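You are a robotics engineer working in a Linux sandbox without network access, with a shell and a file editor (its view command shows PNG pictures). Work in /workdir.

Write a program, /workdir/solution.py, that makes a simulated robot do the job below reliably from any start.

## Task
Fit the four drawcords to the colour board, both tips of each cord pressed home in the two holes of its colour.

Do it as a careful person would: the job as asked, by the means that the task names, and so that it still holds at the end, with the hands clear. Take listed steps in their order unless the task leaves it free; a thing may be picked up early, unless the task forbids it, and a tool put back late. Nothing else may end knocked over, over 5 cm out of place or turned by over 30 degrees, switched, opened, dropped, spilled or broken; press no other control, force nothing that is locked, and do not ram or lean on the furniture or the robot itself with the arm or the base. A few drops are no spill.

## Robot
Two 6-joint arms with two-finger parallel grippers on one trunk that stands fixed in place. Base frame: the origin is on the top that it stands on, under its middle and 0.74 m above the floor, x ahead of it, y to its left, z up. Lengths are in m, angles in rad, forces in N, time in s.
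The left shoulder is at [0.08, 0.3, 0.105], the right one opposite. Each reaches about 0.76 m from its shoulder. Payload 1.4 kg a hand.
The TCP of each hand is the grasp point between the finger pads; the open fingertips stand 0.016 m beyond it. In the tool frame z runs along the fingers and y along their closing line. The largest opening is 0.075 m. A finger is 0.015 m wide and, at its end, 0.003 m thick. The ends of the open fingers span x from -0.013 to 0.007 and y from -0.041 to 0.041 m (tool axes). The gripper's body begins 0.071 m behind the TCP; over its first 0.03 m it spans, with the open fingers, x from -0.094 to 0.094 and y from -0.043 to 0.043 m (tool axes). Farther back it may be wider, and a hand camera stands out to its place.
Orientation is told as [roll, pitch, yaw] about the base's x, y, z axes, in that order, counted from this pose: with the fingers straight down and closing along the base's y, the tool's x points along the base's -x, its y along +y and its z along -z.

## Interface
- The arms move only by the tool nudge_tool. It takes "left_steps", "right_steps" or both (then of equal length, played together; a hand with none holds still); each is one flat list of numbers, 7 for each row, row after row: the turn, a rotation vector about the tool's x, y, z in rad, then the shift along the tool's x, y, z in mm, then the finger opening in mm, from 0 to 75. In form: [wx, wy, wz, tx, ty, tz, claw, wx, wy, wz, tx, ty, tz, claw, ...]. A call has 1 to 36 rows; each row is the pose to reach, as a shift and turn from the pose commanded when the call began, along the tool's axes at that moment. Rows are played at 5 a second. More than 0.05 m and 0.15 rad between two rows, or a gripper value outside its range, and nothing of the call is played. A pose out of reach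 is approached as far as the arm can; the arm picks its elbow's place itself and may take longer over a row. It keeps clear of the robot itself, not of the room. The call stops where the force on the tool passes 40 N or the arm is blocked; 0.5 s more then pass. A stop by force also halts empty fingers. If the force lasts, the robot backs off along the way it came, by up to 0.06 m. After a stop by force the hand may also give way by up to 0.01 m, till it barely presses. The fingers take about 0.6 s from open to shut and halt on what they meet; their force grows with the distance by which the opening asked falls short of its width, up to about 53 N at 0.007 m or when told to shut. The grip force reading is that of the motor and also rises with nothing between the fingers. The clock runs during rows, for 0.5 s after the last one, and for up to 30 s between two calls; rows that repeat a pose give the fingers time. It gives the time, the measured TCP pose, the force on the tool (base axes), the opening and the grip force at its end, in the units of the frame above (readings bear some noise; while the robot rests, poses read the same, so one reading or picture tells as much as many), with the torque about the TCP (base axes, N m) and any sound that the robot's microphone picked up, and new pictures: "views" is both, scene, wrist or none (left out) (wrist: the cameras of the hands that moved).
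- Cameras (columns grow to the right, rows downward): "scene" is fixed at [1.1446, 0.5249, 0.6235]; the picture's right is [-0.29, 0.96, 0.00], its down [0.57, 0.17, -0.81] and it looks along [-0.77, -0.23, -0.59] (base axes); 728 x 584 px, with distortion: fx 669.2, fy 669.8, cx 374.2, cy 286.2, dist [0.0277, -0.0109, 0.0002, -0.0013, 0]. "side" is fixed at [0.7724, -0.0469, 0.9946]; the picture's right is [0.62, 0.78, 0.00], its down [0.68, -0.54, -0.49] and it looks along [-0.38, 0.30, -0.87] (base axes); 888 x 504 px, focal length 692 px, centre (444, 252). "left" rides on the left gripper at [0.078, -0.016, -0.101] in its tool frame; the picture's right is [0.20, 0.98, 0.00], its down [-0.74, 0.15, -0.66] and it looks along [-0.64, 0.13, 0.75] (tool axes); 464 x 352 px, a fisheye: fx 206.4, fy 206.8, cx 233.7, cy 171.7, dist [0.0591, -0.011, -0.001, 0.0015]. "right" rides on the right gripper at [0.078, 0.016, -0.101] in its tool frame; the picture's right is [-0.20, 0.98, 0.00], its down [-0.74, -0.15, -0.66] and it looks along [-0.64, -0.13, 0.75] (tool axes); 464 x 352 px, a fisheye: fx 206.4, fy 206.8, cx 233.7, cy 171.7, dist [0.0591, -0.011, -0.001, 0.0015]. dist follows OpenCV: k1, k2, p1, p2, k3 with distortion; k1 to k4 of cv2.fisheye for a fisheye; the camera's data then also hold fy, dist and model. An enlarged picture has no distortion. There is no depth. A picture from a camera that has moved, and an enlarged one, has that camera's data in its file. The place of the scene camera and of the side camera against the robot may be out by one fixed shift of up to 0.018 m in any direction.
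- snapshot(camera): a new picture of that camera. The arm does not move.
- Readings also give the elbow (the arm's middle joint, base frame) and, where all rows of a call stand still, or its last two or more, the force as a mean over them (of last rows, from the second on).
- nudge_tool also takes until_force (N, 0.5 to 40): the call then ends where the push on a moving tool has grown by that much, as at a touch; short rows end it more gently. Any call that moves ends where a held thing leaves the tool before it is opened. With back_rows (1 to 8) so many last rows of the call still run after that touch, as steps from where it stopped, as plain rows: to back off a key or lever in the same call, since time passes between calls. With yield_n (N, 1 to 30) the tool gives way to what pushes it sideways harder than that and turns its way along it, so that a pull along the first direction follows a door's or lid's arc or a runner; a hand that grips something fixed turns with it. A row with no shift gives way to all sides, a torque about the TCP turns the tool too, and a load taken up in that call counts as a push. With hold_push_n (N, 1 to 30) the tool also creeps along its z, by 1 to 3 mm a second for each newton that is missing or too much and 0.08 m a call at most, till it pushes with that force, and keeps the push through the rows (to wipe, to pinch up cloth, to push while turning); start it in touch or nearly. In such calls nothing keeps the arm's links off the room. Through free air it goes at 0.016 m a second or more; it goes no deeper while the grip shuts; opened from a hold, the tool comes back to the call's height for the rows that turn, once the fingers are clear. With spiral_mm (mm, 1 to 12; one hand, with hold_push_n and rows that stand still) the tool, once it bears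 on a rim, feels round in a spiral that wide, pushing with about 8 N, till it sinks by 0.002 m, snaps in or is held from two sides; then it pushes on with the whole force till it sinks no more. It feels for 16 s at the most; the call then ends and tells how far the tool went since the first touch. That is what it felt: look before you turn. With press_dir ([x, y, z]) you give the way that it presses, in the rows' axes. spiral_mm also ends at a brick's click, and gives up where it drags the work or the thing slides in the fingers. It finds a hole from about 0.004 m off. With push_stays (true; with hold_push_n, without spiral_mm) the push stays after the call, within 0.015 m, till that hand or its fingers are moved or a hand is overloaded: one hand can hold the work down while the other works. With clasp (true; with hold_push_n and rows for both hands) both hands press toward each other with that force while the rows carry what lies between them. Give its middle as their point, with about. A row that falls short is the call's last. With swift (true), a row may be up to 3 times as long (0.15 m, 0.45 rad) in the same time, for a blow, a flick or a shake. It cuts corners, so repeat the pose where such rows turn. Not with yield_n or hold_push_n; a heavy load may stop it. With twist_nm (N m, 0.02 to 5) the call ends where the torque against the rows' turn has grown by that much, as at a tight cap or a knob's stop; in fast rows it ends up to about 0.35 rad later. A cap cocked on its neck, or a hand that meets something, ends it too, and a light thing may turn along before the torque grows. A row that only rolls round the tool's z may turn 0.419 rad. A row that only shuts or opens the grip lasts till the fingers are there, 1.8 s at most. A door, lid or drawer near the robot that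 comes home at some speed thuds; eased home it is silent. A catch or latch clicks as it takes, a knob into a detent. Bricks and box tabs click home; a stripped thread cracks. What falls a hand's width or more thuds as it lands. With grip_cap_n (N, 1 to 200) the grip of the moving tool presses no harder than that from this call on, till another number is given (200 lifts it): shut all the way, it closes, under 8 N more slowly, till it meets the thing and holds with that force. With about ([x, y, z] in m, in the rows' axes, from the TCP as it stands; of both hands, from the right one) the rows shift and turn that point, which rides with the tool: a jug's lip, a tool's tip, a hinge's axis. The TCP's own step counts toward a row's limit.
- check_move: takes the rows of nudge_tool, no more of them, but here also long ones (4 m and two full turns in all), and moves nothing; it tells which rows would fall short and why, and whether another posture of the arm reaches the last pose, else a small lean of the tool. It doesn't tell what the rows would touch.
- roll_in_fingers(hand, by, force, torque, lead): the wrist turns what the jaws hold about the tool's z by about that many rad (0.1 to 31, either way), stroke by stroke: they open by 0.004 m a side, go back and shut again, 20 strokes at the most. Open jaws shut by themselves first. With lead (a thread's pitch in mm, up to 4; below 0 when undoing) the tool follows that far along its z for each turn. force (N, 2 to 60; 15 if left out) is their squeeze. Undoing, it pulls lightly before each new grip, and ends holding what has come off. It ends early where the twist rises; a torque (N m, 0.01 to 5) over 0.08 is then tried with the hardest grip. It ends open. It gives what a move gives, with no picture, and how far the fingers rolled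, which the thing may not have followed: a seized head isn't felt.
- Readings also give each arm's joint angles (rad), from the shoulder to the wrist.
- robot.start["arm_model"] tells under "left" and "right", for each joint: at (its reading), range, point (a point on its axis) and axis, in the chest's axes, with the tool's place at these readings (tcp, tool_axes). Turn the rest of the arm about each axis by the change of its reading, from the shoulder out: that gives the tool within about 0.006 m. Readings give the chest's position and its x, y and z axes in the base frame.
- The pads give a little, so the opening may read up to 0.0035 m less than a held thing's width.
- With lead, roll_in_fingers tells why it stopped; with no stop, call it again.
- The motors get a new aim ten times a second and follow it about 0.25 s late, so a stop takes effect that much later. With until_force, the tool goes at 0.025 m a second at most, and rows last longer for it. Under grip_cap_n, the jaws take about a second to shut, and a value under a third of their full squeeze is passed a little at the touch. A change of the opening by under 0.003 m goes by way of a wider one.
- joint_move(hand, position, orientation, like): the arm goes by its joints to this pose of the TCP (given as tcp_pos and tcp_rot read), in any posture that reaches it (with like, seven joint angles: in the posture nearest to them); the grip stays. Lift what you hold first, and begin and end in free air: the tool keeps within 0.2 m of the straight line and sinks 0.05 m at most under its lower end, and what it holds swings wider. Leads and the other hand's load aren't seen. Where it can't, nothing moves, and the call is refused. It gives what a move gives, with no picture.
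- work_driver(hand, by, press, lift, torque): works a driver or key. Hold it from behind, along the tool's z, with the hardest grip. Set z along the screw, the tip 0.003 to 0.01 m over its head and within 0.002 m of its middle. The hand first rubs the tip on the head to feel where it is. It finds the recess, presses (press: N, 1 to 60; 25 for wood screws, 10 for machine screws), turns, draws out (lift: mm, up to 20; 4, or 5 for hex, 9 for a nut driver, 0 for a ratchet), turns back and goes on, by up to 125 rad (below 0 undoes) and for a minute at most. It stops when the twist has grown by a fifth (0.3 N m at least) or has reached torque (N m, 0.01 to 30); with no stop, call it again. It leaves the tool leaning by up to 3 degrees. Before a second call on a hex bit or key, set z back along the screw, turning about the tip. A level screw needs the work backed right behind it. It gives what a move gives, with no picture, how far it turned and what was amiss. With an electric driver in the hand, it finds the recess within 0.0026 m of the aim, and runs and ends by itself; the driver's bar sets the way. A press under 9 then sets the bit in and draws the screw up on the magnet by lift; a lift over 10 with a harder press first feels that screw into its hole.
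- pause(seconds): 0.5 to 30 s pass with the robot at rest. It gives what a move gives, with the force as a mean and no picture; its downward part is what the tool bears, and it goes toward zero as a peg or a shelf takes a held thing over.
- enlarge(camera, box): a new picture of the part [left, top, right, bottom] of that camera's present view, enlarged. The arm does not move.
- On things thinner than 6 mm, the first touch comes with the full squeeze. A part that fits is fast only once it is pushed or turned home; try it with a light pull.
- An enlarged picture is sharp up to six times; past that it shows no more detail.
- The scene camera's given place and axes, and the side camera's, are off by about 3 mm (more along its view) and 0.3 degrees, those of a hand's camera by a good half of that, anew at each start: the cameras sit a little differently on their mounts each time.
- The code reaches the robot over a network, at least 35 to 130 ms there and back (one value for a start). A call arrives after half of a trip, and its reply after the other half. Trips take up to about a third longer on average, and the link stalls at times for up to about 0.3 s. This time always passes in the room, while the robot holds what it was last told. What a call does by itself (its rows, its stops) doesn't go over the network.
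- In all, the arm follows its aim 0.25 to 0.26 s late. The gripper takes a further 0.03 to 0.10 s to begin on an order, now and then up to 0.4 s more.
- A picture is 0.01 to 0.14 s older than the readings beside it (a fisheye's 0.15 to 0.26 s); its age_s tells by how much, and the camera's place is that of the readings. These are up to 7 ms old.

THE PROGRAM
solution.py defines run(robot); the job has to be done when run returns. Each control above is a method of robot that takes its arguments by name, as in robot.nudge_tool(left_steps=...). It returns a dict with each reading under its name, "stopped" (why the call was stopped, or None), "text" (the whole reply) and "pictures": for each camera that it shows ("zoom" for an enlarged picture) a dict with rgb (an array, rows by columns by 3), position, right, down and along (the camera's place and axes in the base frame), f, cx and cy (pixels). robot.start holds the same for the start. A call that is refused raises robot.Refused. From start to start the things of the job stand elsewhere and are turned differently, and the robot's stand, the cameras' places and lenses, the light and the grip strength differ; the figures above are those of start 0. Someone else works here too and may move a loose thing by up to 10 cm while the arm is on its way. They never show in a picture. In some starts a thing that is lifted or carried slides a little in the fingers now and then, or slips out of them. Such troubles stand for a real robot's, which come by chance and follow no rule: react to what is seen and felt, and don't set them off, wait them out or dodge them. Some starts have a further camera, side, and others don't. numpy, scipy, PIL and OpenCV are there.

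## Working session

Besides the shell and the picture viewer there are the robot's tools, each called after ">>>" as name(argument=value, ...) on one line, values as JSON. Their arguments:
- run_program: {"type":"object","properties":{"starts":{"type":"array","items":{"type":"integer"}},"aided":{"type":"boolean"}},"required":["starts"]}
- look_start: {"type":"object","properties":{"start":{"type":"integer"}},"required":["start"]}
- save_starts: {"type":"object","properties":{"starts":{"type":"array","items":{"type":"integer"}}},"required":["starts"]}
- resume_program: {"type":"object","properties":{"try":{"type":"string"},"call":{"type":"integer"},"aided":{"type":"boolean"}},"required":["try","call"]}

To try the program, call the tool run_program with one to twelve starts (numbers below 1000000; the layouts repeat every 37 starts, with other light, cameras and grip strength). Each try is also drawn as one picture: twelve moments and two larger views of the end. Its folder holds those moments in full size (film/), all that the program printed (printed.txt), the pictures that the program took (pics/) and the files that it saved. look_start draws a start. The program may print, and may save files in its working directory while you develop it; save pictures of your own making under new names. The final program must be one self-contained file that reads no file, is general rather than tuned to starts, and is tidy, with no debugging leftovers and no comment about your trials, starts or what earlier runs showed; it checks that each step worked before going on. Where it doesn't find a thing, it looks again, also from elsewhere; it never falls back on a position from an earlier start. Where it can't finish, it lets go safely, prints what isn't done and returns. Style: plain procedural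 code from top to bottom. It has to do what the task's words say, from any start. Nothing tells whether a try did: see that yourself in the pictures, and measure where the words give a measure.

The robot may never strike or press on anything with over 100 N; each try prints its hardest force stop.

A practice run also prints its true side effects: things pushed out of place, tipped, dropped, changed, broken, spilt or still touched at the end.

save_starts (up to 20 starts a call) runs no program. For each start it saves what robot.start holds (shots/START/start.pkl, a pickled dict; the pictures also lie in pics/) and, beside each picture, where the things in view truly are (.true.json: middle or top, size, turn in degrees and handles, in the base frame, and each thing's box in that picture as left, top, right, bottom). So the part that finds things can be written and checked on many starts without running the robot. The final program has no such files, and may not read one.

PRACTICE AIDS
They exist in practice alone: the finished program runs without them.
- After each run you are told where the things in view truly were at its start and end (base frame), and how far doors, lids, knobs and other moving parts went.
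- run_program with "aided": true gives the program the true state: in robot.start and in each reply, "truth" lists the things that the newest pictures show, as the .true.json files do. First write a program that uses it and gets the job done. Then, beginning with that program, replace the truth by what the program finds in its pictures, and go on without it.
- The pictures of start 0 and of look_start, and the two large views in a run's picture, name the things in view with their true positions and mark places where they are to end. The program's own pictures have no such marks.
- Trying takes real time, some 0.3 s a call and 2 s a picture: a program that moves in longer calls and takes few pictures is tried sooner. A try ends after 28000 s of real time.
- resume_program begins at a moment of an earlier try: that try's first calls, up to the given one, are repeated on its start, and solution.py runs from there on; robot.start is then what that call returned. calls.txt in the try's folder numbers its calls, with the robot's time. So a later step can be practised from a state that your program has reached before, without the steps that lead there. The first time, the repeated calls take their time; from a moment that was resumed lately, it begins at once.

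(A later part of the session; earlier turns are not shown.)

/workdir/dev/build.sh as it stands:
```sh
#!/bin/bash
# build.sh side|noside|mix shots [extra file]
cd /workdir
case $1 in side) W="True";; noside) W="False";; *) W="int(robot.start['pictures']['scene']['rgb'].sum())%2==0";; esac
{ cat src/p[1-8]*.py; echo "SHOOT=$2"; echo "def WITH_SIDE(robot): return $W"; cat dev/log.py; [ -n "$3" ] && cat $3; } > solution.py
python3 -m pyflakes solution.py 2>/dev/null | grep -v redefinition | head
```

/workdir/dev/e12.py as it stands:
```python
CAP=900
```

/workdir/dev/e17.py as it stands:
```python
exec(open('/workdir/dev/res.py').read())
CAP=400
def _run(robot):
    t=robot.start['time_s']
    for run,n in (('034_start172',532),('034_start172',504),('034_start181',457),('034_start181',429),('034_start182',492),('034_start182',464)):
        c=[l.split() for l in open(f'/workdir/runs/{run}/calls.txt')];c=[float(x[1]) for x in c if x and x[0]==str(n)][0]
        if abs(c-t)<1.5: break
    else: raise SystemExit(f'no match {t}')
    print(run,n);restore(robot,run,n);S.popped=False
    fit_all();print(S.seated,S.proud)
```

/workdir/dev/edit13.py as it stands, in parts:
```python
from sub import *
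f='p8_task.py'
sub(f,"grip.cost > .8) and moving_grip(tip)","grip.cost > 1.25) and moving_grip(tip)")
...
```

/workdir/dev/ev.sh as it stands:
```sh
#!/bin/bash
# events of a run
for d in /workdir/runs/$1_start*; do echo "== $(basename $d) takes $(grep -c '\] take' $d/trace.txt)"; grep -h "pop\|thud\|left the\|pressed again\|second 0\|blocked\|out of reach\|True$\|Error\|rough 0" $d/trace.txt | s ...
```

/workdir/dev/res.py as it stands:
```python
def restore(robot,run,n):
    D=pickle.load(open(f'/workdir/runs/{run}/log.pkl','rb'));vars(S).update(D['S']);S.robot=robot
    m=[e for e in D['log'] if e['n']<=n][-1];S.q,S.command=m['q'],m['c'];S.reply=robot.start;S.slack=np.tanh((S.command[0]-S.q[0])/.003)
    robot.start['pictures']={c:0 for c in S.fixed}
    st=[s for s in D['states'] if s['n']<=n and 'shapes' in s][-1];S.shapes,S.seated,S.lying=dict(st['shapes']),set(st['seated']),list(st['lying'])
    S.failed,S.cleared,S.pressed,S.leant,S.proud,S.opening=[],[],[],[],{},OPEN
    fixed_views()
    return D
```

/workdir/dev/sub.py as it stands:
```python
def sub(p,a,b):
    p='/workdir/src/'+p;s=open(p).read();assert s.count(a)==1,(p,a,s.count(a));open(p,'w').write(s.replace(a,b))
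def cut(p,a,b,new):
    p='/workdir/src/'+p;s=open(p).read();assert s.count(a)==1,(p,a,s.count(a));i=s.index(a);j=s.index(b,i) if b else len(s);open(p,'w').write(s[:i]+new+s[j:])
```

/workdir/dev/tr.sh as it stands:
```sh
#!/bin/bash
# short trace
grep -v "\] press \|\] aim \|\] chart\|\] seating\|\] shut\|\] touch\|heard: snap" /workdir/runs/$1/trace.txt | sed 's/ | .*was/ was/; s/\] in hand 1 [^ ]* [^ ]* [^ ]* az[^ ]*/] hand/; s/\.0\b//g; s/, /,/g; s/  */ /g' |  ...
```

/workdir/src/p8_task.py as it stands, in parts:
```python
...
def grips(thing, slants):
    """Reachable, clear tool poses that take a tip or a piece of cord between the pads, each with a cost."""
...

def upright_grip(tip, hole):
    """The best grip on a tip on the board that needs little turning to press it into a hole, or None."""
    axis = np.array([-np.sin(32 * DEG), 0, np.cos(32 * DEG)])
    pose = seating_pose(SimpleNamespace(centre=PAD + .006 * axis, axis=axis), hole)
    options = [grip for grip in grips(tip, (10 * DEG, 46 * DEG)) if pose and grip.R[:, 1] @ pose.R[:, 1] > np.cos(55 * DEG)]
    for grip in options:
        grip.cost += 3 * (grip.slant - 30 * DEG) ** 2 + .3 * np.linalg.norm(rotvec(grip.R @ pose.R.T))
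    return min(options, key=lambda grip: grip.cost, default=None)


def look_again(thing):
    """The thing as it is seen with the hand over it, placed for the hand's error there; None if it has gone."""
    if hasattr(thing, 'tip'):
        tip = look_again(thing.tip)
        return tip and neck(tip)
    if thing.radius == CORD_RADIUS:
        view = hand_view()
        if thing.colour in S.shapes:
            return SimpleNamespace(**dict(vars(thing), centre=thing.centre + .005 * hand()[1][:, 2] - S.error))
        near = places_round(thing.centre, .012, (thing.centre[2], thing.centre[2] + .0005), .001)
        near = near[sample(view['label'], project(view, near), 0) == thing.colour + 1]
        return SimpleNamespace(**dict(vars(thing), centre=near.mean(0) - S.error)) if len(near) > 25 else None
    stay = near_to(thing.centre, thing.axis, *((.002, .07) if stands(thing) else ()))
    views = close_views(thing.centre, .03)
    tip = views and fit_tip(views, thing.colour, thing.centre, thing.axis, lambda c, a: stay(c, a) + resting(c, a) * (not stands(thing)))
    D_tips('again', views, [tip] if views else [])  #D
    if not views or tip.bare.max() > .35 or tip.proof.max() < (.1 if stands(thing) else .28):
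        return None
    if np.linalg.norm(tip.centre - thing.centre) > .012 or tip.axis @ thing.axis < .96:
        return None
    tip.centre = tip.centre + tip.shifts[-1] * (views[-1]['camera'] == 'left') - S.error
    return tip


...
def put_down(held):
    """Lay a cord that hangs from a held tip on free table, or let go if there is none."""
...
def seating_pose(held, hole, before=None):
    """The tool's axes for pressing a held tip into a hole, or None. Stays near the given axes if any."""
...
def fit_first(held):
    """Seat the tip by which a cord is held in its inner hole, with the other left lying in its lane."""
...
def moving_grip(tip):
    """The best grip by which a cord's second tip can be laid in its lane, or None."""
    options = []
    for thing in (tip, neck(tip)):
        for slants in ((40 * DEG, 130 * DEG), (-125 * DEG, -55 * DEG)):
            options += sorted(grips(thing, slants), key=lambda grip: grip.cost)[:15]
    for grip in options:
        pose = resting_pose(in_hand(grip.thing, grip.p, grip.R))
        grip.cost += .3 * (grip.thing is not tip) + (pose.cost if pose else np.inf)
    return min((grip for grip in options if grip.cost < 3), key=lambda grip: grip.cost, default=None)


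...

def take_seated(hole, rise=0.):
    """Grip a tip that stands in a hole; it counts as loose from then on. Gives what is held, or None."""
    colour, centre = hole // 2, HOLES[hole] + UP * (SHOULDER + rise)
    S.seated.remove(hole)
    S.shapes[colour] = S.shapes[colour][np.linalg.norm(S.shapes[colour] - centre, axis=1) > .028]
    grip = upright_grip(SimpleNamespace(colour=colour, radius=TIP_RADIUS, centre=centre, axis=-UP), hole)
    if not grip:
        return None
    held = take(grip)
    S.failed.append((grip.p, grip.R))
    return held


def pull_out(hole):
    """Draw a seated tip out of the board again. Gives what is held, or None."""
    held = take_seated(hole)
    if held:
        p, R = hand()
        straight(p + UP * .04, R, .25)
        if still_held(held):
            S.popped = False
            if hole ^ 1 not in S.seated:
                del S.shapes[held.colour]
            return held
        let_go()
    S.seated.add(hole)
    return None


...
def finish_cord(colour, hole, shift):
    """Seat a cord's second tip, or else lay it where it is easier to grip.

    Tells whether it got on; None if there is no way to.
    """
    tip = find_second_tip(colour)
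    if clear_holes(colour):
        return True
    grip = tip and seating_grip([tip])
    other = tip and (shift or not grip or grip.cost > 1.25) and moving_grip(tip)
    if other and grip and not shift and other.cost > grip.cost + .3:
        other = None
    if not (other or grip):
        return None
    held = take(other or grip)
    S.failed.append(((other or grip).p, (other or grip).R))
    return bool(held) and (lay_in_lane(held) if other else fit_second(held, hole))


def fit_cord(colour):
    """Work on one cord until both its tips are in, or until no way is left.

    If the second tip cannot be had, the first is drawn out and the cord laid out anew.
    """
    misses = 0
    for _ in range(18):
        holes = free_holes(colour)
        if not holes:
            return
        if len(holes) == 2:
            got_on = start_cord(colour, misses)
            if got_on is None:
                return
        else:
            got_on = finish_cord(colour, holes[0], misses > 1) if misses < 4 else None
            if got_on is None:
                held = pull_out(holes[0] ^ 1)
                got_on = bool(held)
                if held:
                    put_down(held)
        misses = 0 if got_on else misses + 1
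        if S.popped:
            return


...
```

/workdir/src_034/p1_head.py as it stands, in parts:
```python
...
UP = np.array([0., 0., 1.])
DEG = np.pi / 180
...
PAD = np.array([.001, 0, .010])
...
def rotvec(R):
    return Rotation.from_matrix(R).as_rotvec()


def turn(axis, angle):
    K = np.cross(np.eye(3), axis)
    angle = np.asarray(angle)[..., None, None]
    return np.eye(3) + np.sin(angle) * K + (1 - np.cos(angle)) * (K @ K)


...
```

```bash
cd /workdir/dev; cat > edit14.py <<'E'
from sub import *
f='p8_task.py'
sub(f,"""                held = pull_out(holes[0] ^ 1)
                got_on = bool(held)
                if held:
                    put_down(held)
""","""                held = pull_out(holes[0] ^ 1, 65 * DEG)
                got_on = bool(held) and fit_first(held)
""")
sub(f,"    If the second tip cannot be had, the first is drawn out and the cord laid out anew.\n",
      "    If the second tip cannot be had, the first is drawn out and put back turned, so that the cord falls another way.\n")
sub(f,"""    other = tip and (shift or not grip or grip.cost > 1.25) and moving_grip(tip)
    if other and grip and not shift and other.cost > grip.cost + .3:
        other = None
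""","""    other = tip and (shift or not grip) and moving_grip(tip)
""")
sub(f,"if grip.cost < 3), key","if grip.cost < 2), key")
cut(f,"def upright_grip(","def look_again(",'''def upright_grip(tip, hole, twist):
    """The best grip on a tip on the board that is turned by about this angle to press it into a hole, or None."""
    axis = np.array([-np.sin(32 * DEG), 0, np.cos(32 * DEG)])
    pose = seating_pose(SimpleNamespace(centre=PAD + .006 * axis, axis=axis), hole)
    if not pose:
        return None
    R = turn(UP, -twist) @ pose.R
    options = [grip for grip in grips(tip, (10 * DEG, 46 * DEG)) if grip.R[:, 1] @ R[:, 1] > np.cos(55 * DEG + twist / 2)]
    for grip in options:
        grip.cost += 3 * (grip.slant - 30 * DEG) ** 2 + (.3 + twist) * np.linalg.norm(rotvec(grip.R @ R.T))
    return min(options, key=lambda grip: grip.cost, default=None)


''')
sub(f,"def take_seated(hole, rise=0.):","def take_seated(hole, rise=0., twist=0.):")
sub(f,"centre=centre, axis=-UP), hole)","centre=centre, axis=-UP), hole, twist)")
sub(f,"""def pull_out(hole):
    \"\"\"Draw a seated tip out of the board again. Gives what is held, or None.\"\"\"
    held = take_seated(hole)
""","""def pull_out(hole, twist=0.):
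    \"\"\"Draw a seated tip out of the board, gripped so that it goes back turned by an angle. Gives what is held, or None.\"\"\"
    held = take_seated(hole, twist=twist)
""")
E
python3 edit14.py; cd ..; sed -i 's/^CAP=400/CAP=330/' dev/e17.py; dev/build.sh noside 1 dev/e17.py
```

```text
(no output)
```

>>> resume_program(try="034_start172", call=532, aided=true)

```text
start 172: the program ran to its end; ended at 1326 s after 251 calls; force stops 0; side effects: none; picture: runs/037_start172/film.png
truly, at the start (base frame, m): green drawcord middle [0.592, 0.375, 0.003]; green cord tip middle [0.651, 0.313, 0.006], turned 66.0 degrees; green cord tip middle [0.669, 0.351, 0.006], turned 66.0 degrees; red drawcord middle [0.171, 0.203, 0.003]; red cord tip middle [0.237, 0.147, 0.006], turned 62.0 degrees; red cord tip middle [0.25, 0.188, 0.006], turned 63.0 degrees; blue drawcord middle [0.672, 0.393, 0.003]; blue cord tip middle [0.702, 0.313, 0.006], turned 43.0 degrees; blue cord tip middle [0.733, 0.341, 0.006], turned 43.0 degrees; orange drawcord middle [0.266, 0.191, 0.003]; orange cord tip middle [0.329, 0.135, 0.006], turned 64.0 degrees; orange cord tip middle [0.348, 0.173, 0.006], turned 64.0 degrees; mailer right front ear middle [0.107, -0.21, 0.002], turned to -0.0 degrees (shut 90.0, open 0.0); label middle [0.168, 0.023, 0.075], turned 45.0 degrees; label feeder middle [0.141, 0.05, 0.038], turned 45.0 degrees; mailer right inner wall middle [0.098, -0.1, 0.002], turned to 0.0 degrees (shut 90.0, open 0.0)
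truly, at the end (base frame, m): green drawcord middle [0.396, 0.311, 0.067]; green cord tip middle [0.416, 0.257, 0.029], turned -127.0 degrees; green cord tip middle [0.352, 0.32, 0.029], turned -6.0 degrees; red drawcord middle [0.411, 0.332, 0.105]; red cord tip middle [0.387, 0.355, 0.029], turned -25.0 degrees; red cord tip middle [0.451, 0.291, 0.029], turned 131.0 degrees; blue drawcord middle [0.45, 0.363, 0.097]; blue cord tip middle [0.424, 0.391, 0.029], turned -20.0 degrees; blue cord tip middle [0.486, 0.327, 0.029], turned 110.0 degrees; orange drawcord middle [0.484, 0.404, 0.105]; orange cord tip middle [0.458, 0.426, 0.029], turned -16.0 degrees; orange cord tip middle [0.522, 0.362, 0.029], turned 176.0 degrees; mailer right front ear middle [0.107, -0.21, 0.002], turned to -0.0 degrees (shut 90.0, open 0.0); label middle [0.168, 0.023, 0.075], turned 45.0 degrees; label feeder middle [0.141, 0.05, 0.038], turned 45.0 degrees; mailer right inner wall middle [0.098, -0.1, 0.002], turned to 0.0 degrees (shut 90.0, open 0.0)
truly, parts that move: mailer right front ear turns from 90 (shut) to 0 (open) degrees: -0 at the start, -0 to -0 on the way, -0 at the end; mailer right inner wall turns from 90 (shut) to 0 (open) degrees: 0 at the start, 0 to 0 on the way, 0 at the end; mailer right wall top turns from 90 (shut) to 0 (open) degrees: 0 at the start, 0 to 0 on the way, 0 at the end
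034_start172 532
{0, 1, 2, 3, 4, 5, 6, 7} {}
calls 251 pictures 100 cpu 63 no side [0, 1, 2, 3, 4, 5, 6, 7]
```

```bash
cd /workdir; dev/tr.sh 037_start172 125 | grep -v "check [2-7]\|rough\|down\|again\|shapes"
```

```text
[1 846s] ===== green
[11 860s] second 1 g[-118,51,8] az-107 tilt80 p[0.8 0.3 0.92 0.64] b0.07 e[0,-2,0]/79 
[11 860s] take 0.006 slant 30 cost 1.3 [ 0.5 0. -0.87] [-80.9,45,43.2]
 ! 20 879.4 None ['heard: pop']
[32 908s] hand tilt1 p[0.31 0.6 ] b0.03 e[-1,-3,0]/1 was [-1.6,0,15.2] 31 now [-1.7,0.8,14.2] 32 0 
[54 942s] second 1 g[-57,93,9] az-35 tilt67 p[0.76 0.81 0.82 0.22] b0.05 e[-2,-2,1]/66 
[54 942s] take 0.002 slant 47 cost 1.88 [ 0.37 -0.06 -0.93] [-79.7,106.5,28.7]
[81 998s] second 0 [[-7,237,17,112],[-74,47,29,0]]
[85 1006s] examine 1 g[-8,235,17] az68 tilt110 p[0.53 0.65] b0.12 e[-1,-1,0]/112 
[85 1006s] take 0.002 slant 85 cost 0.73 [ 0.23 0.36 -0.91] [-19.1,209.9,17.1]
[113 1061s] second 1 g[-130,97,7] az-128 tilt98 p[0.77 0. 0.98 0.65] b0.09 e[0,-2,-1]/96 
[113 1061s] take 0.002 slant 108 cost 0.54 [ 0.11 0.14 -0.98] [-115.4,115.3,16.6]
[135 1093s] second 1 g[-130,97,7] az-127 tilt96 p[0.74 0. 0.99 0.65] b0.09 e[-1,-2,-1]/96 
[135 1093s] take 0.002 slant 96 cost 0.62 [ 0. 0. -1.] [-115,116.5,16]
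 ! 152 1134.4 None ['heard: thud']
[161 1145s] second 1 g[-66,204,7] az-174 tilt99 p[0.83 0.65 0.97 0.78] b0.13 e[0,-2,-1]/100 
[161 1145s] take 0.006 slant -89 cost 1.81 [-0.17 -0.02 -0.98] [-60.8,204.6,16.6]
[188 1199s] second 1 g[-5,234,7] az128 tilt84 p[0.99 0.85 0. 0.52] b0.03 e[-1,-3,0]/90 
[188 1199s] take 0.006 slant -69 cost 0.85 [-0.16 0.2 -0.97] [-0.7,228.6,16.8]
[213 1249s] second 1 g[-14,223,11] az110 tilt50 p[0.98 0.8 0.44 0.34] b0.09 e[0,-3,0]/50 
[213 1249s] take 0.006 slant 18 cost 1.05 [-0.08 0.44 -0.89] [-11.7,215.5,24.5]
[230 1290s] hand tilt4 p[0.41 0.29] b0.03 e[0,-3,1]/9 was [-1.1,0,17.3] 18 now [-0.1,1.6,17] 22 0 
[240 1305s] seated [0,1,2,3,4,5,6,7]
[250 1316s] check 0 1.00 -0.5 1 g[-75,-44,28] az107 tilt1 p[0.37 0.34 0.39 0.51] b0.07 e[-2,-2,-1]/4 
[250 1316s] check 1 1.00 -0.5 1 g[-75,46,29] az-147 tilt0 p[0.56 0.38 0.26 0.45] b0.01 e[-1,-1,0]/1 
```

```bash
cd /workdir; dev/build.sh mix 1 dev/e12.py; rm -rf src_038; cp -r src src_038
```

```text
(no output)
```

>>> run_program(starts=[172,181,182,190,194,196,200,202], aided=true)

```text
start 172: the program ran to its end; ended at 948 s after 600 calls; force stops 0; side effects: none; picture: runs/038_start172/film.png
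truly, at the start (base frame, m): green drawcord middle [0.592, 0.375, 0.003]; green cord tip middle [0.651, 0.313, 0.006], turned 66.0 degrees; green cord tip middle [0.669, 0.351, 0.006], turned 66.0 degrees; red drawcord middle [0.171, 0.203, 0.003]; red cord tip middle [0.237, 0.147, 0.006], turned 62.0 degrees; red cord tip middle [0.25, 0.188, 0.006], turned 63.0 degrees; blue drawcord middle [0.672, 0.393, 0.003]; blue cord tip middle [0.702, 0.313, 0.006], turned 43.0 degrees; blue cord tip middle [0.733, 0.341, 0.006], turned 43.0 degrees; orange drawcord middle [0.266, 0.191, 0.003]; orange cord tip middle [0.329, 0.135, 0.006], turned 64.0 degrees; orange cord tip middle [0.348, 0.173, 0.006], turned 64.0 degrees; mailer right front ear middle [0.107, -0.21, 0.002], turned to -0.0 degrees (shut 90.0, open 0.0); label middle [0.168, 0.023, 0.075], turned 45.0 degrees; label feeder middle [0.141, 0.05, 0.038], turned 45.0 degrees; mailer right inner wall middle [0.098, -0.1, 0.002], turned to 0.0 degrees (shut 90.0, open 0.0)
truly, at the end (base frame, m): green drawcord middle [0.368, 0.273, 0.092]; green cord tip middle [0.416, 0.256, 0.029], turned 55.0 degrees; green cord tip middle [0.352, 0.32, 0.029], turned -26.0 degrees; red drawcord middle [0.402, 0.325, 0.101]; red cord tip middle [0.387, 0.355, 0.029], turned -26.0 degrees; red cord tip middle [0.451, 0.292, 0.029], turned 96.0 degrees; blue drawcord middle [0.447, 0.347, 0.087]; blue cord tip middle [0.487, 0.327, 0.03], turned 72.0 degrees; blue cord tip middle [0.423, 0.39, 0.029], turned -20.0 degrees; orange drawcord middle [0.495, 0.424, 0.097]; orange cord tip middle [0.458, 0.426, 0.029], turned -13.0 degrees; orange cord tip middle [0.522, 0.363, 0.029], turned 7.0 degrees; mailer right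 front ear middle [0.107, -0.21, 0.002], turned to -0.0 degrees (shut 90.0, open 0.0); label middle [0.168, 0.023, 0.075], turned 45.0 degrees; label feeder middle [0.141, 0.05, 0.038], turned 45.0 degrees; mailer right inner wall middle [0.098, -0.1, 0.002], turned to 0.0 degrees (shut 90.0, open 0.0)
truly, parts that move: mailer right front ear turns from 90 (shut) to 0 (open) degrees: -0 at the start, -0 to -0 on the way, -0 at the end; mailer right inner wall turns from 90 (shut) to 0 (open) degrees: 0 at the start, 0 to 0 on the way, 0 at the end; mailer right wall top turns from 90 (shut) to 0 (open) degrees: 0 at the start, 0 to 0 on the way, 0 at the end; mailer front wall turns from 90 (shut) to 0 (open) degrees: 0 at the start, 0 to 0 on the way, 0 at the end
Done: all four cords are fitted.
calls 600 pictures 267 cpu 126 side [0, 1, 2, 3, 4, 5, 6, 7]

start 181: the program ran to its end; ended at 940 s after 558 calls; force stops 0; side effects: none; picture: runs/038_start181/film.png
truly, at the start (base frame, m): green drawcord middle [0.58, 0.373, 0.003]; green cord tip middle [0.619, 0.295, 0.006], turned 51.0 degrees; green cord tip middle [0.645, 0.328, 0.006], turned 51.0 degrees; red drawcord middle [0.184, 0.167, 0.003]; red cord tip middle [0.244, 0.109, 0.006], turned 61.0 degrees; red cord tip middle [0.264, 0.145, 0.006], turned 61.0 degrees; blue drawcord middle [0.564, 0.516, 0.003]; blue cord tip middle [0.636, 0.473, 0.006], turned 73.0 degrees; blue cord tip middle [0.648, 0.513, 0.006], turned 73.0 degrees; orange drawcord middle [0.341, 0.114, 0.003]; orange cord tip middle [0.413, 0.071, 0.006], turned 75.0 degrees; orange cord tip middle [0.424, 0.112, 0.006], turned 75.0 degrees; stock carton middle [0.272, 0.675, 0.06], turned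 41.0 degrees; mailer right front ear middle [0.107, -0.21, 0.002], turned to -0.0 degrees (shut 90.0, open 0.0); mailer right inner wall middle [0.098, -0.1, 0.002], turned to 0.0 degrees (shut 90.0, open 0.0); mailer right wall top middle [0.076, -0.122, 0.002], turned to 0.0 degrees (shut 90.0, open 0.0)
truly, at the end (base frame, m): green drawcord middle [0.367, 0.274, 0.089]; green cord tip middle [0.416, 0.256, 0.029], turned 61.0 degrees; green cord tip middle [0.352, 0.32, 0.029], turned -26.0 degrees; red drawcord middle [0.416, 0.312, 0.097]; red cord tip middle [0.451, 0.292, 0.029], turned 67.0 degrees; red cord tip middle [0.387, 0.355, 0.029], turned -25.0 degrees; blue drawcord middle [0.431, 0.356, 0.098]; blue cord tip middle [0.423, 0.391, 0.029], turned -15.0 degrees; blue cord tip middle [0.486, 0.327, 0.029], turned 109.0 degrees; orange drawcord middle [0.474, 0.396, 0.104]; orange cord tip middle [0.458, 0.426, 0.029], turned -10.0 degrees; orange cord tip middle [0.522, 0.363, 0.029], turned 15.0 degrees; mailer right front ear middle [0.107, -0.21, 0.002], turned to -0.0 degrees (shut 90.0, open 0.0); label middle [0.168, 0.023, 0.075], turned 45.0 degrees; label feeder middle [0.141, 0.05, 0.038], turned 45.0 degrees; mailer right inner wall middle [0.098, -0.1, 0.002], turned to 0.0 degrees (shut 90.0, open 0.0)
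truly, parts that move: mailer right front ear turns from 90 (shut) to 0 (open) degrees: -0 at the start, -0 to -0 on the way, -0 at the end; mailer right inner wall turns from 90 (shut) to 0 (open) degrees: 0 at the start, 0 to 0 on the way, 0 at the end; mailer right wall top turns from 90 (shut) to 0 (open) degrees: 0 at the start, 0 to 0 on the way, 0 at the end; mailer front wall turns from 90 (shut) to 0 (open) degrees: 0 at the start, 0 to 0 on the way, 0 at the end
Done: all four cords are fitted.
calls 558 pictures 235 cpu 107 no side [0, 1, 2, 3, 4, 5, 6, 7]

start 182: the program ran to its end; ended at 810 s after 550 calls; force stops 0; side effects: none; picture: runs/038_start182/film.png
truly, at the start (base frame, m): green drawcord middle [0.563, 0.413, 0.003]; green cord tip middle [0.614, 0.342, 0.006], turned 63.0 degrees; green cord tip middle [0.632, 0.38, 0.006], turned 63.0 degrees; red drawcord middle [0.364, 0.127, 0.003]; red cord tip middle [0.384, 0.059, 0.006], turned 9.0 degrees; red cord tip middle [0.426, 0.065, 0.006], turned 9.0 degrees; blue drawcord middle [0.676, 0.444, 0.003]; blue cord tip middle [0.723, 0.375, 0.006], turned 49.0 degrees; blue cord tip middle [0.751, 0.407, 0.006], turned 49.0 degrees; orange drawcord middle [0.329, 0.254, 0.003]; orange cord tip middle [0.347, 0.181, 0.006], turned 13.0 degrees; orange cord tip middle [0.388, 0.189, 0.006], turned 12.0 degrees; mailer right front ear middle [0.107, -0.21, 0.002], turned to -0.0 degrees (shut 90.0, open 0.0); label middle [0.168, 0.023, 0.075], turned 45.0 degrees; label feeder middle [0.141, 0.05, 0.038], turned 45.0 degrees; mailer right inner wall middle [0.098, -0.1, 0.002], turned to 0.0 degrees (shut 90.0, open 0.0)
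truly, at the end (base frame, m): green drawcord middle [0.366, 0.275, 0.09]; green cord tip middle [0.416, 0.256, 0.029], turned 66.0 degrees; green cord tip middle [0.352, 0.32, 0.029], turned -25.0 degrees; red drawcord middle [0.43, 0.317, 0.101]; red cord tip middle [0.451, 0.291, 0.029], turned 150.0 degrees; red cord tip middle [0.388, 0.355, 0.029], turned -25.0 degrees; blue drawcord middle [0.455, 0.349, 0.091]; blue cord tip middle [0.487, 0.327, 0.029], turned 108.0 degrees; blue cord tip middle [0.423, 0.391, 0.029], turned -15.0 degrees; orange drawcord middle [0.487, 0.387, 0.081]; orange cord tip middle [0.458, 0.426, 0.029], turned -130.0 degrees; orange cord tip middle [0.522, 0.362, 0.029], turned -15.0 degrees; mailer right front ear middle [0.107, -0.21, 0.002], turned to -0.0 degrees (shut 90.0, open 0.0); label middle [0.168, 0.023, 0.075], turned 45.0 degrees; mailer right inner wall middle [0.098, -0.1, 0.002], turned to 0.0 degrees (shut 90.0, open 0.0); label feeder middle [0.141, 0.05, 0.038], turned 45.0 degrees
truly, parts that move: mailer right front ear turns from 90 (shut) to 0 (open) degrees: -0 at the start, -0 to -0 on the way, -0 at the end; mailer right inner wall turns from 90 (shut) to 0 (open) degrees: 0 at the start, 0 to 0 on the way, 0 at the end; mailer right wall top turns from 90 (shut) to 0 (open) degrees: 0 at the start, 0 to 0 on the way, 0 at the end; mailer front wall turns from 90 (shut) to 0 (open) degrees: 0 at the start, 0 to 0 on the way, 0 at the end
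Done: all four cords are fitted.
calls 550 pictures 259 cpu 106 side [0, 1, 2, 3, 4, 5, 6, 7]

start 190: the program ran to its end; ended at 806 s after 487 calls; force stops 0; side effects: none; picture: runs/038_start190/film.png
truly, at the start (base frame, m): green drawcord middle [0.478, 0.518, 0.003]; green cord tip middle [0.547, 0.47, 0.006], turned 69.0 degrees; green cord tip middle [0.561, 0.509, 0.006], turned 69.0 degrees; red drawcord middle [0.351, 0.093, 0.003]; red cord tip middle [0.363, 0.01, 0.006], turned 23.0 degrees; red cord tip middle [0.402, 0.026, 0.006], turned 23.0 degrees; blue drawcord middle [0.73, 0.461, 0.003]; blue cord tip middle [0.748, 0.379, 0.006], turned 27.0 degrees; blue cord tip middle [0.786, 0.398, 0.006], turned 27.0 degrees; orange drawcord middle [0.296, 0.181, 0.003]; orange cord tip middle [0.346, 0.114, 0.006], turned 52.0 degrees; orange cord tip middle [0.372, 0.146, 0.006], turned 52.0 degrees; mailer right front ear middle [0.107, -0.21, 0.002], turned to -0.0 degrees (shut 90.0, open 0.0); label middle [0.168, 0.023, 0.075], turned 45.0 degrees; label feeder middle [0.141, 0.05, 0.038], turned 45.0 degrees; mailer right inner wall middle [0.098, -0.1, 0.002], turned to 0.0 degrees (shut 90.0, open 0.0)
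truly, at the end (base frame, m): green drawcord middle [0.369, 0.291, 0.102]; green cord tip middle [0.352, 0.32, 0.029], turned -20.0 degrees; green cord tip middle [0.416, 0.256, 0.029], turned 97.0 degrees; red drawcord middle [0.404, 0.326, 0.102]; red cord tip middle [0.388, 0.355, 0.029], turned -24.0 degrees; red cord tip middle [0.451, 0.292, 0.029], turned 105.0 degrees; blue drawcord middle [0.455, 0.344, 0.092]; blue cord tip middle [0.487, 0.327, 0.029], turned 107.0 degrees; blue cord tip middle [0.423, 0.391, 0.029], turned -20.0 degrees; orange drawcord middle [0.492, 0.409, 0.106]; orange cord tip middle [0.458, 0.426, 0.029], turned -8.0 degrees; orange cord tip middle [0.522, 0.363, 0.029], turned -3.0 degrees; mailer right front ear middle [0.107, -0.21, 0.002], turned to -0.0 degrees (shut 90.0, open 0.0); label middle [0.168, 0.023, 0.075], turned 45.0 degrees; mailer right inner wall middle [0.098, -0.1, 0.002], turned to 0.0 degrees (shut 90.0, open 0.0); label feeder middle [0.141, 0.05, 0.038], turned 45.0 degrees
truly, parts that move: mailer right front ear turns from 90 (shut) to 0 (open) degrees: -0 at the start, -0 to -0 on the way, -0 at the end; mailer right inner wall turns from 90 (shut) to 0 (open) degrees: 0 at the start, 0 to 0 on the way, 0 at the end; mailer right wall top turns from 90 (shut) to 0 (open) degrees: 0 at the start, 0 to 0 on the way, 0 at the end; mailer front wall turns from 90 (shut) to 0 (open) degrees: 0 at the start, 0 to 0 on the way, 0 at the end
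Done: all four cords are fitted.
calls 487 pictures 208 cpu 101 no side [0, 1, 2, 3, 4, 5, 6, 7]

start 194: the program ran to its end; ended at 848 s after 587 calls; force stops 0; side effects: none; picture: runs/038_start194/film.png
truly, at the start (base frame, m): green drawcord middle [0.576, 0.356, 0.003]; green cord tip middle [0.582, 0.271, 0.006], turned 49.0 degrees; green cord tip middle [0.609, 0.303, 0.006], turned 50.0 degrees; red drawcord middle [0.178, 0.212, 0.003]; red cord tip middle [0.21, 0.135, 0.006], turned 37.0 degrees; red cord tip middle [0.244, 0.16, 0.006], turned 37.0 degrees; blue drawcord middle [0.687, 0.491, 0.003]; blue cord tip middle [0.731, 0.42, 0.006], turned 46.0 degrees; blue cord tip middle [0.76, 0.45, 0.006], turned 46.0 degrees; orange drawcord middle [0.381, 0.219, 0.003]; orange cord tip middle [0.424, 0.167, 0.006], turned 27.0 degrees; orange cord tip middle [0.461, 0.186, 0.006], turned 27.0 degrees; mailer right front ear middle [0.107, -0.21, 0.002], turned to -0.0 degrees (shut 90.0, open 0.0); label middle [0.168, 0.023, 0.075], turned 45.0 degrees; label feeder middle [0.141, 0.05, 0.038], turned 45.0 degrees; mailer right inner wall middle [0.098, -0.1, 0.002], turned to 0.0 degrees (shut 90.0, open 0.0)
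truly, at the end (base frame, m): green drawcord middle [0.356, 0.278, 0.06]; green cord tip middle [0.415, 0.256, 0.029], turned 82.0 degrees; green cord tip middle [0.352, 0.32, 0.029], turned -25.0 degrees; red drawcord middle [0.404, 0.327, 0.103]; red cord tip middle [0.388, 0.355, 0.029], turned -25.0 degrees; red cord tip middle [0.451, 0.292, 0.029], turned 106.0 degrees; blue drawcord middle [0.457, 0.35, 0.092]; blue cord tip middle [0.487, 0.327, 0.029], turned 101.0 degrees; blue cord tip middle [0.423, 0.39, 0.029], turned -15.0 degrees; orange drawcord middle [0.486, 0.41, 0.099]; orange cord tip middle [0.458, 0.426, 0.029], turned -9.0 degrees; orange cord tip middle [0.522, 0.362, 0.029], turned -148.0 degrees; mailer right front ear middle [0.107, -0.21, 0.002], turned to -0.0 degrees (shut 90.0, open 0.0); label middle [0.168, 0.023, 0.075], turned 45.0 degrees; mailer right inner wall middle [0.098, -0.1, 0.002], turned to 0.0 degrees (shut 90.0, open 0.0); label feeder middle [0.141, 0.05, 0.038], turned 45.0 degrees
truly, parts that move: mailer right front ear turns from 90 (shut) to 0 (open) degrees: -0 at the start, -0 to -0 on the way, -0 at the end; mailer right inner wall turns from 90 (shut) to 0 (open) degrees: 0 at the start, 0 to 0 on the way, 0 at the end; mailer right wall top turns from 90 (shut) to 0 (open) degrees: 0 at the start, 0 to 0 on the way, 0 at the end; mailer front wall turns from 90 (shut) to 0 (open) degrees: 0 at the start, 0 to 0 on the way, 0 at the end
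Done: all four cords are fitted.
calls 587 pictures 283 cpu 117 side [0, 1, 2, 3, 4, 5, 6, 7]

start 196: the program ran to its end; ended at 668 s after 429 calls; force stops 0; side effects: none; picture: runs/038_start196/film.png
truly, at the start (base frame, m): green drawcord middle [0.542, 0.471, 0.003]; green cord tip middle [0.611, 0.424, 0.006], turned 69.0 degrees; green cord tip middle [0.626, 0.463, 0.006], turned 69.0 degrees; red drawcord middle [0.286, 0.108, 0.003]; red cord tip middle [0.325, 0.032, 0.006], turned 42.0 degrees; red cord tip middle [0.363, 0.072, 0.006], turned 50.0 degrees; blue drawcord middle [0.546, 0.585, 0.003]; blue cord tip middle [0.594, 0.516, 0.006], turned 49.0 degrees; blue cord tip middle [0.621, 0.547, 0.006], turned 49.0 degrees; orange drawcord middle [0.373, 0.165, 0.003]; orange cord tip middle [0.447, 0.125, 0.006], turned 76.0 degrees; orange cord tip middle [0.456, 0.162, 0.006], turned 73.0 degrees; stock carton middle [0.272, 0.675, 0.06], turned 41.0 degrees; mailer right front ear middle [0.107, -0.21, 0.002], turned to -0.0 degrees (shut 90.0, open 0.0); mailer right inner wall middle [0.098, -0.1, 0.002], turned to 0.0 degrees (shut 90.0, open 0.0); mailer right wall top middle [0.076, -0.122, 0.002], turned to 0.0 degrees (shut 90.0, open 0.0)
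truly, at the end (base frame, m): green drawcord middle [0.371, 0.27, 0.096]; green cord tip middle [0.416, 0.256, 0.029], turned 85.0 degrees; green cord tip middle [0.352, 0.32, 0.029], turned -26.0 degrees; red drawcord middle [0.413, 0.329, 0.106]; red cord tip middle [0.387, 0.355, 0.029], turned -20.0 degrees; red cord tip middle [0.451, 0.291, 0.029], turned 149.0 degrees; blue drawcord middle [0.447, 0.366, 0.097]; blue cord tip middle [0.424, 0.391, 0.029], turned -15.0 degrees; blue cord tip middle [0.487, 0.327, 0.029], turned 100.0 degrees; orange drawcord middle [0.474, 0.396, 0.103]; orange cord tip middle [0.458, 0.426, 0.029], turned -10.0 degrees; orange cord tip middle [0.522, 0.363, 0.029], turned 120.0 degrees; mailer right front ear middle [0.107, -0.21, 0.002], turned to -0.0 degrees (shut 90.0, open 0.0); label middle [0.168, 0.023, 0.075], turned 45.0 degrees; label feeder middle [0.141, 0.05, 0.038], turned 45.0 degrees; mailer right inner wall middle [0.098, -0.1, 0.002], turned to 0.0 degrees (shut 90.0, open 0.0)
truly, parts that move: mailer right front ear turns from 90 (shut) to 0 (open) degrees: -0 at the start, -0 to -0 on the way, -0 at the end; mailer right inner wall turns from 90 (shut) to 0 (open) degrees: 0 at the start, 0 to 0 on the way, 0 at the end; mailer right wall top turns from 90 (shut) to 0 (open) degrees: 0 at the start, 0 to 0 on the way, 0 at the end; mailer front wall turns from 90 (shut) to 0 (open) degrees: 0 at the start, 0 to 0 on the way, 0 at the end
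Done: all four cords are fitted.
calls 429 pictures 178 cpu 78 no side [0, 1, 2, 3, 4, 5, 6, 7]

start 200: the program ran to its end; ended at 710 s after 492 calls; force stops 0; side effects: none; picture: runs/038_start200/film.png
truly, at the start (base frame, m): green drawcord middle [0.588, 0.446, 0.003]; green cord tip middle [0.593, 0.362, 0.006], turned 18.0 degrees; green cord tip middle [0.633, 0.375, 0.006], turned 18.0 degrees; red drawcord middle [0.351, 0.127, 0.003]; red cord tip middle [0.39, 0.053, 0.006], turned 42.0 degrees; red cord tip middle [0.421, 0.082, 0.006], turned 42.0 degrees; blue drawcord middle [0.606, 0.584, 0.003]; blue cord tip middle [0.624, 0.503, 0.006], turned 27.0 degrees; blue cord tip middle [0.662, 0.522, 0.006], turned 27.0 degrees; orange drawcord middle [0.471, 0.225, 0.004]; orange cord tip middle [0.5, 0.201, 0.006], turned 12.0 degrees; orange cord tip middle [0.541, 0.21, 0.006], turned 12.0 degrees; stock carton middle [0.272, 0.675, 0.06], turned 41.0 degrees; mailer right front ear middle [0.107, -0.21, 0.002], turned to -0.0 degrees (shut 90.0, open 0.0); mailer right inner wall middle [0.098, -0.1, 0.002], turned to 0.0 degrees (shut 90.0, open 0.0); mailer right wall top middle [0.076, -0.122, 0.002], turned to 0.0 degrees (shut 90.0, open 0.0)
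truly, at the end (base frame, m): green drawcord middle [0.378, 0.294, 0.105]; green cord tip middle [0.352, 0.32, 0.029], turned -20.0 degrees; green cord tip middle [0.416, 0.256, 0.029], turned 108.0 degrees; red drawcord middle [0.421, 0.327, 0.098]; red cord tip middle [0.451, 0.291, 0.029], turned -71.0 degrees; red cord tip middle [0.388, 0.355, 0.029], turned -25.0 degrees; blue drawcord middle [0.438, 0.36, 0.102]; blue cord tip middle [0.423, 0.391, 0.029], turned -20.0 degrees; blue cord tip middle [0.486, 0.327, 0.029], turned 107.0 degrees; orange drawcord middle [0.525, 0.402, 0.059]; orange cord tip middle [0.522, 0.362, 0.029], turned 175.0 degrees; orange cord tip middle [0.458, 0.425, 0.029], turned -9.0 degrees; mailer right front ear middle [0.107, -0.21, 0.002], turned to -0.0 degrees (shut 90.0, open 0.0); label middle [0.168, 0.023, 0.075], turned 45.0 degrees; label feeder middle [0.141, 0.05, 0.038], turned 45.0 degrees; mailer right inner wall middle [0.098, -0.1, 0.002], turned to 0.0 degrees (shut 90.0, open 0.0)
truly, parts that move: mailer right front ear turns from 90 (shut) to 0 (open) degrees: -0 at the start, -0 to -0 on the way, -0 at the end; mailer right inner wall turns from 90 (shut) to 0 (open) degrees: 0 at the start, 0 to 0 on the way, 0 at the end; mailer right wall top turns from 90 (shut) to 0 (open) degrees: 0 at the start, 0 to 0 on the way, 0 at the end; mailer front wall turns from 90 (shut) to 0 (open) degrees: 0 at the start, 0 to 0 on the way, 0 at the end
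Done: all four cords are fitted.
calls 492 pictures 237 cpu 102 side [0, 1, 2, 3, 4, 5, 6, 7]

start 202: the program ran to its end; ended at 919 s after 546 calls; force stops 0; side effects: none; picture: runs/038_start202/film.png
truly, at the start (base frame, m): green drawcord middle [0.479, 0.532, 0.003]; green cord tip middle [0.522, 0.46, 0.006], turned 45.0 degrees; green cord tip middle [0.552, 0.49, 0.006], turned 45.0 degrees; red drawcord middle [0.284, 0.114, 0.003]; red cord tip middle [0.336, 0.048, 0.006], turned 53.0 degrees; red cord tip middle [0.361, 0.081, 0.006], turned 53.0 degrees; blue drawcord middle [0.723, 0.497, 0.003]; blue cord tip middle [0.74, 0.415, 0.006], turned 26.0 degrees; blue cord tip middle [0.777, 0.433, 0.006], turned 26.0 degrees; orange drawcord middle [0.245, 0.177, 0.004]; orange cord tip middle [0.296, 0.11, 0.006], turned 52.0 degrees; orange cord tip middle [0.321, 0.143, 0.006], turned 52.0 degrees; mailer right front ear middle [0.107, -0.21, 0.002], turned to -0.0 degrees (shut 90.0, open 0.0); label middle [0.168, 0.023, 0.075], turned 45.0 degrees; label feeder middle [0.141, 0.05, 0.038], turned 45.0 degrees; mailer right inner wall middle [0.098, -0.1, 0.002], turned to 0.0 degrees (shut 90.0, open 0.0)
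truly, at the end (base frame, m): green drawcord middle [0.369, 0.291, 0.102]; green cord tip middle [0.352, 0.32, 0.029], turned -19.0 degrees; green cord tip middle [0.416, 0.256, 0.029], turned 95.0 degrees; red drawcord middle [0.414, 0.33, 0.105]; red cord tip middle [0.388, 0.355, 0.029], turned -25.0 degrees; red cord tip middle [0.452, 0.291, 0.029], turned 127.0 degrees; blue drawcord middle [0.456, 0.378, 0.102]; blue cord tip middle [0.486, 0.327, 0.029], turned -159.0 degrees; blue cord tip middle [0.423, 0.391, 0.029], turned 165.0 degrees; orange drawcord middle [0.479, 0.396, 0.106]; orange cord tip middle [0.458, 0.426, 0.029], turned -10.0 degrees; orange cord tip middle [0.522, 0.363, 0.029], turned 151.0 degrees; mailer right front ear middle [0.107, -0.21, 0.002], turned to -0.0 degrees (shut 90.0, open 0.0); label middle [0.168, 0.023, 0.075], turned 45.0 degrees; label feeder middle [0.141, 0.05, 0.038], turned 45.0 degrees; mailer right inner wall middle [0.098, -0.1, 0.002], turned to 0.0 degrees (shut 90.0, open 0.0)
truly, parts that move: mailer right front ear turns from 90 (shut) to 0 (open) degrees: -0 at the start, -0 to -0 on the way, -0 at the end; mailer right inner wall turns from 90 (shut) to 0 (open) degrees: 0 at the start, 0 to 0 on the way, 0 at the end; mailer right wall top turns from 90 (shut) to 0 (open) degrees: 0 at the start, 0 to 0 on the way, 0 at the end; mailer front wall turns from 90 (shut) to 0 (open) degrees: 0 at the start, 0 to 0 on the way, 0 at the end
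Done: all four cords are fitted.
calls 546 pictures 237 cpu 129 no side [0, 1, 2, 3, 4, 5, 6, 7]
```

```bash
cd /workdir; dev/ev.sh 038 | awk '!/left the tool/ || !seen[$2]++' | cut -c1-90; for d in runs/038_start*; do grep -B3 "heard: pop\|thud" $d/trace.txt | grep "take\|pop\|thud" | cut -c1-100 | sed "s|^|$(basename $d) |"; done
cat > dev/final.sh <<'E'
#!/bin/bash
cd /workdir
cat src/p[1-8]*.py | grep -v '#D$' | sed -e :a -e '/^\n*$/{$d;N;ba' -e '}' > solution.py
python3 -m pyflakes solution.py
E
chmod +x dev/final.sh; dev/final.sh; wc solution.py; grep -n "D_\|#D\|truth\|open(\|pickle\|import " solution.py; awk 'length>140' solution.py | wc -l
python3 - <<'E'
import re,ast
s=open('/workdir/solution.py').read();t=ast.parse(s)
names=[n.name for n in t.body if isinstance(n,ast.FunctionDef)]+[x.id for n in t.body if isinstance(n,ast.Assign) for x in ast.walk(n.targets[0]) if isinstance(x,ast.Name)]
print('unused:',[n for n in names if len(re.findall(r'\b'+n+r'\b',s))<2])
print('state once:',[a for a in set(re.findall(r'\bS\.(\w+)',s)) if len(re.findall(r'\bS\.'+a+r'\b',s))<2])
E
grep -n "#" solution.py | grep -v "# -----"
```

```text
== 038_start172 takes 14
   ! 150 235.0 None ['heard: pop']
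== 038_start181 takes 12
   ! 75 116.5 None ['heard: pop']
== 038_start182 takes 12
== 038_start190 takes 12
[151 237s] pressed again [-2.8, -2.4, -12.2] F [0.0, -0.2, 13.8]
== 038_start194 takes 13
== 038_start196 takes 9
== 038_start200 takes 10
== 038_start202 takes 14
[178 279s] shift to [-109.8, 134.8, 19.9] from [-96.5, 308.9, 184.9] cost 0.56 True
   ! 332 556.5 row 6 the held thing left the tool
038_start172    ! 150 235.0 None ['heard: pop']
038_start181    ! 75 116.5 None ['heard: pop']
 1842 11818 86325 solution.py
6:from functools import lru_cache
7:from types import SimpleNamespace
9:import cv2
10:import numpy as np
11:from scipy.ndimage import map_coordinates, maximum_filter
12:from scipy.optimize import least_squares
13:from scipy.spatial import ConvexHull, cKDTree
14:from scipy.spatial.transform import Rotation
21:BOARD_HALF = np.array([.104, .079])
22:BOARD_TOP = .022
23:HOLES = np.array([[x, y, BOARD_TOP] for x in (-.075, -.025, .025, .075) for y in (-.045, .045)])
31:TIP_RADIUS, CORD_RADIUS = .006, .002
32:CORD_LENGTH = .265
52:HAND_BOX, HAND_STEP = np.array([[-.14, -.1, -.27], [.14, .1, .05]]), .003
308:    scores = ring_scores(view, np.stack([X, Y, X * 0 + BOARD_TOP], -1), step)
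352:        distance = (BOARD_TOP - position[2]) / directions[:, 2]
365:        places = np.stack([X, Y, X * 0 + BOARD_TOP], -1)
442:        zoom = view and enlarged(view, UP * BOARD_TOP, .11)
466:    return BOARD_TOP * (abs(places[..., :2]) < BOARD_HALF).all(-1)
472:    board = (abs(places[..., :2]) < BOARD_HALF + .003).all(-1)
473:    around = (abs(places[..., :2]) < BOARD_HALF + .1).all(-1) & ~board
489:    S.heights = np.where(S.open_table < .012, TALL, BOARD_TOP * board)
506:    grid = np.stack(np.meshgrid(*[np.arange(*ends, HAND_STEP) for ends in HAND_BOX.T], indexing='ij'), -1)
521:    S.shapes[colour] = np.concatenate([start + np.multiply(end, .5 - np.cos(t) / 2) + [lean, 0, .46 * CORD_LENGTH] * np.sin(t)
534:        i = np.rint(((places - p[:, None]) @ R - HAND_BOX[0]) / HAND_STEP).astype(int)
717:    rise = (BOARD_TOP + .001 - places[..., 2:]) / sight[..., 2:]
929:    places[:, 2] = surface(places) + CORD_RADIUS
956:    return len(np.unique(points[(abs(points[:, :2]) < BOARD_HALF - .006).all(1)], axis=0)) > 15
984:        points = places[mask & (length_needed(colour, places) < CORD_LENGTH + .012)]
1099:    standing, limp = stands(thing), thing.radius == CORD_RADIUS
1117:    edge = (abs(ends[..., :2]) - BOARD_HALF).max(2) + np.maximum(ends[..., 2] - BOARD_TOP, 0)
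1157:    if thing.radius == CORD_RADIUS:
1177:    return SimpleNamespace(colour=tip.colour, radius=CORD_RADIUS, centre=tip.centre - .026 * tip.axis, axis=tip.axis, tip=tip)
1196:    beside = (p - np.clip(p, [*-BOARD_HALF, -9], [*BOARD_HALF, 9])) * (surface(thing.centre) == 0)
1206:    if thing.radius == CORD_RADIUS:
1259:            pieces.append(SimpleNamespace(colour=colour, centre=near.mean(0), axis=axes[:, 2], radius=CORD_RADIUS))
1267:    return cord_pieces(tip.colour, points[(distance > .05) & (distance < .2) & (abs(points[:, :2]) > BOARD_HALF + .02).any(1)], .012)
1305:    off_board = (abs(patch[..., :2]) - BOARD_HALF).max(2).min(1)
1354:        limp, offsets = thing.radius == CORD_RADIUS, np.array([tip.centre for tip in tips]) - thing.centre
1443:    return BOARD_TOP - pin_place(held)[2]
1529:        bring_pin(held, pin_place(held) * [1, 1, 0] + UP * (BOARD_TOP + .012), R)
1550:    if np.linalg.norm(p - start) < .13 and abs(goal - S.q)[5] < 1.2 and min(p[1], start[1]) > BOARD_HALF[1]:
1566:    colour, distance = held.colour, LANE - .015 * (held.radius == CORD_RADIUS)
1662:        push(held, pin_place(held) * [1, 1, 0] + UP * BOARD_TOP, hand()[1], 15)
1671:    hinge, options = np.array([HOLES[2 * colour, 0], 0, BOARD_TOP + SHOULDER + PIN_END]), []
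1675:        options += [piece] if length_needed(colour, piece.centre[None]) < CORD_LENGTH else []
1
unused: ['run']
state once: []
19:# The board: holes 2k and 2k + 1 belong to colour k.
26:# A cord's tip, measured from its middle along its axis toward the pin.
33:# A seated tip that is seen to stand higher than this is not yet home.
35:# How far from its seated tip a cord's other tip is laid to wait, and the height from which a held cord hangs free.
38:# The chart of the table, and the height taken for anything else that stands on it.
41:# The arm: how far each joint trails its command (rad), and its stiffness (N m/rad).
45:# Left unused at each end of a joint's range, to stay over the table and out of the stretched postures.
48:# A finger's outline in tool x and z, with its thickness there.
51:# The box round the hand in which distances to it are tabled.
54:# Finger openings: round a lying tip, round anything else, and on a cord, which a full squeeze would crush.
56:# How far the hand gives when the pin is pressed lightly on the board.
576:            # A lightly pinched cord can read as lost while it still keeps the fingers apart.
1195:    # Beside the board the fingers come down wide of its edge and close in at the end.
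1815:        # The hand leans toward the board's green end when it presses, so the far colours go first.
python3.13: No module named pyflakes
```

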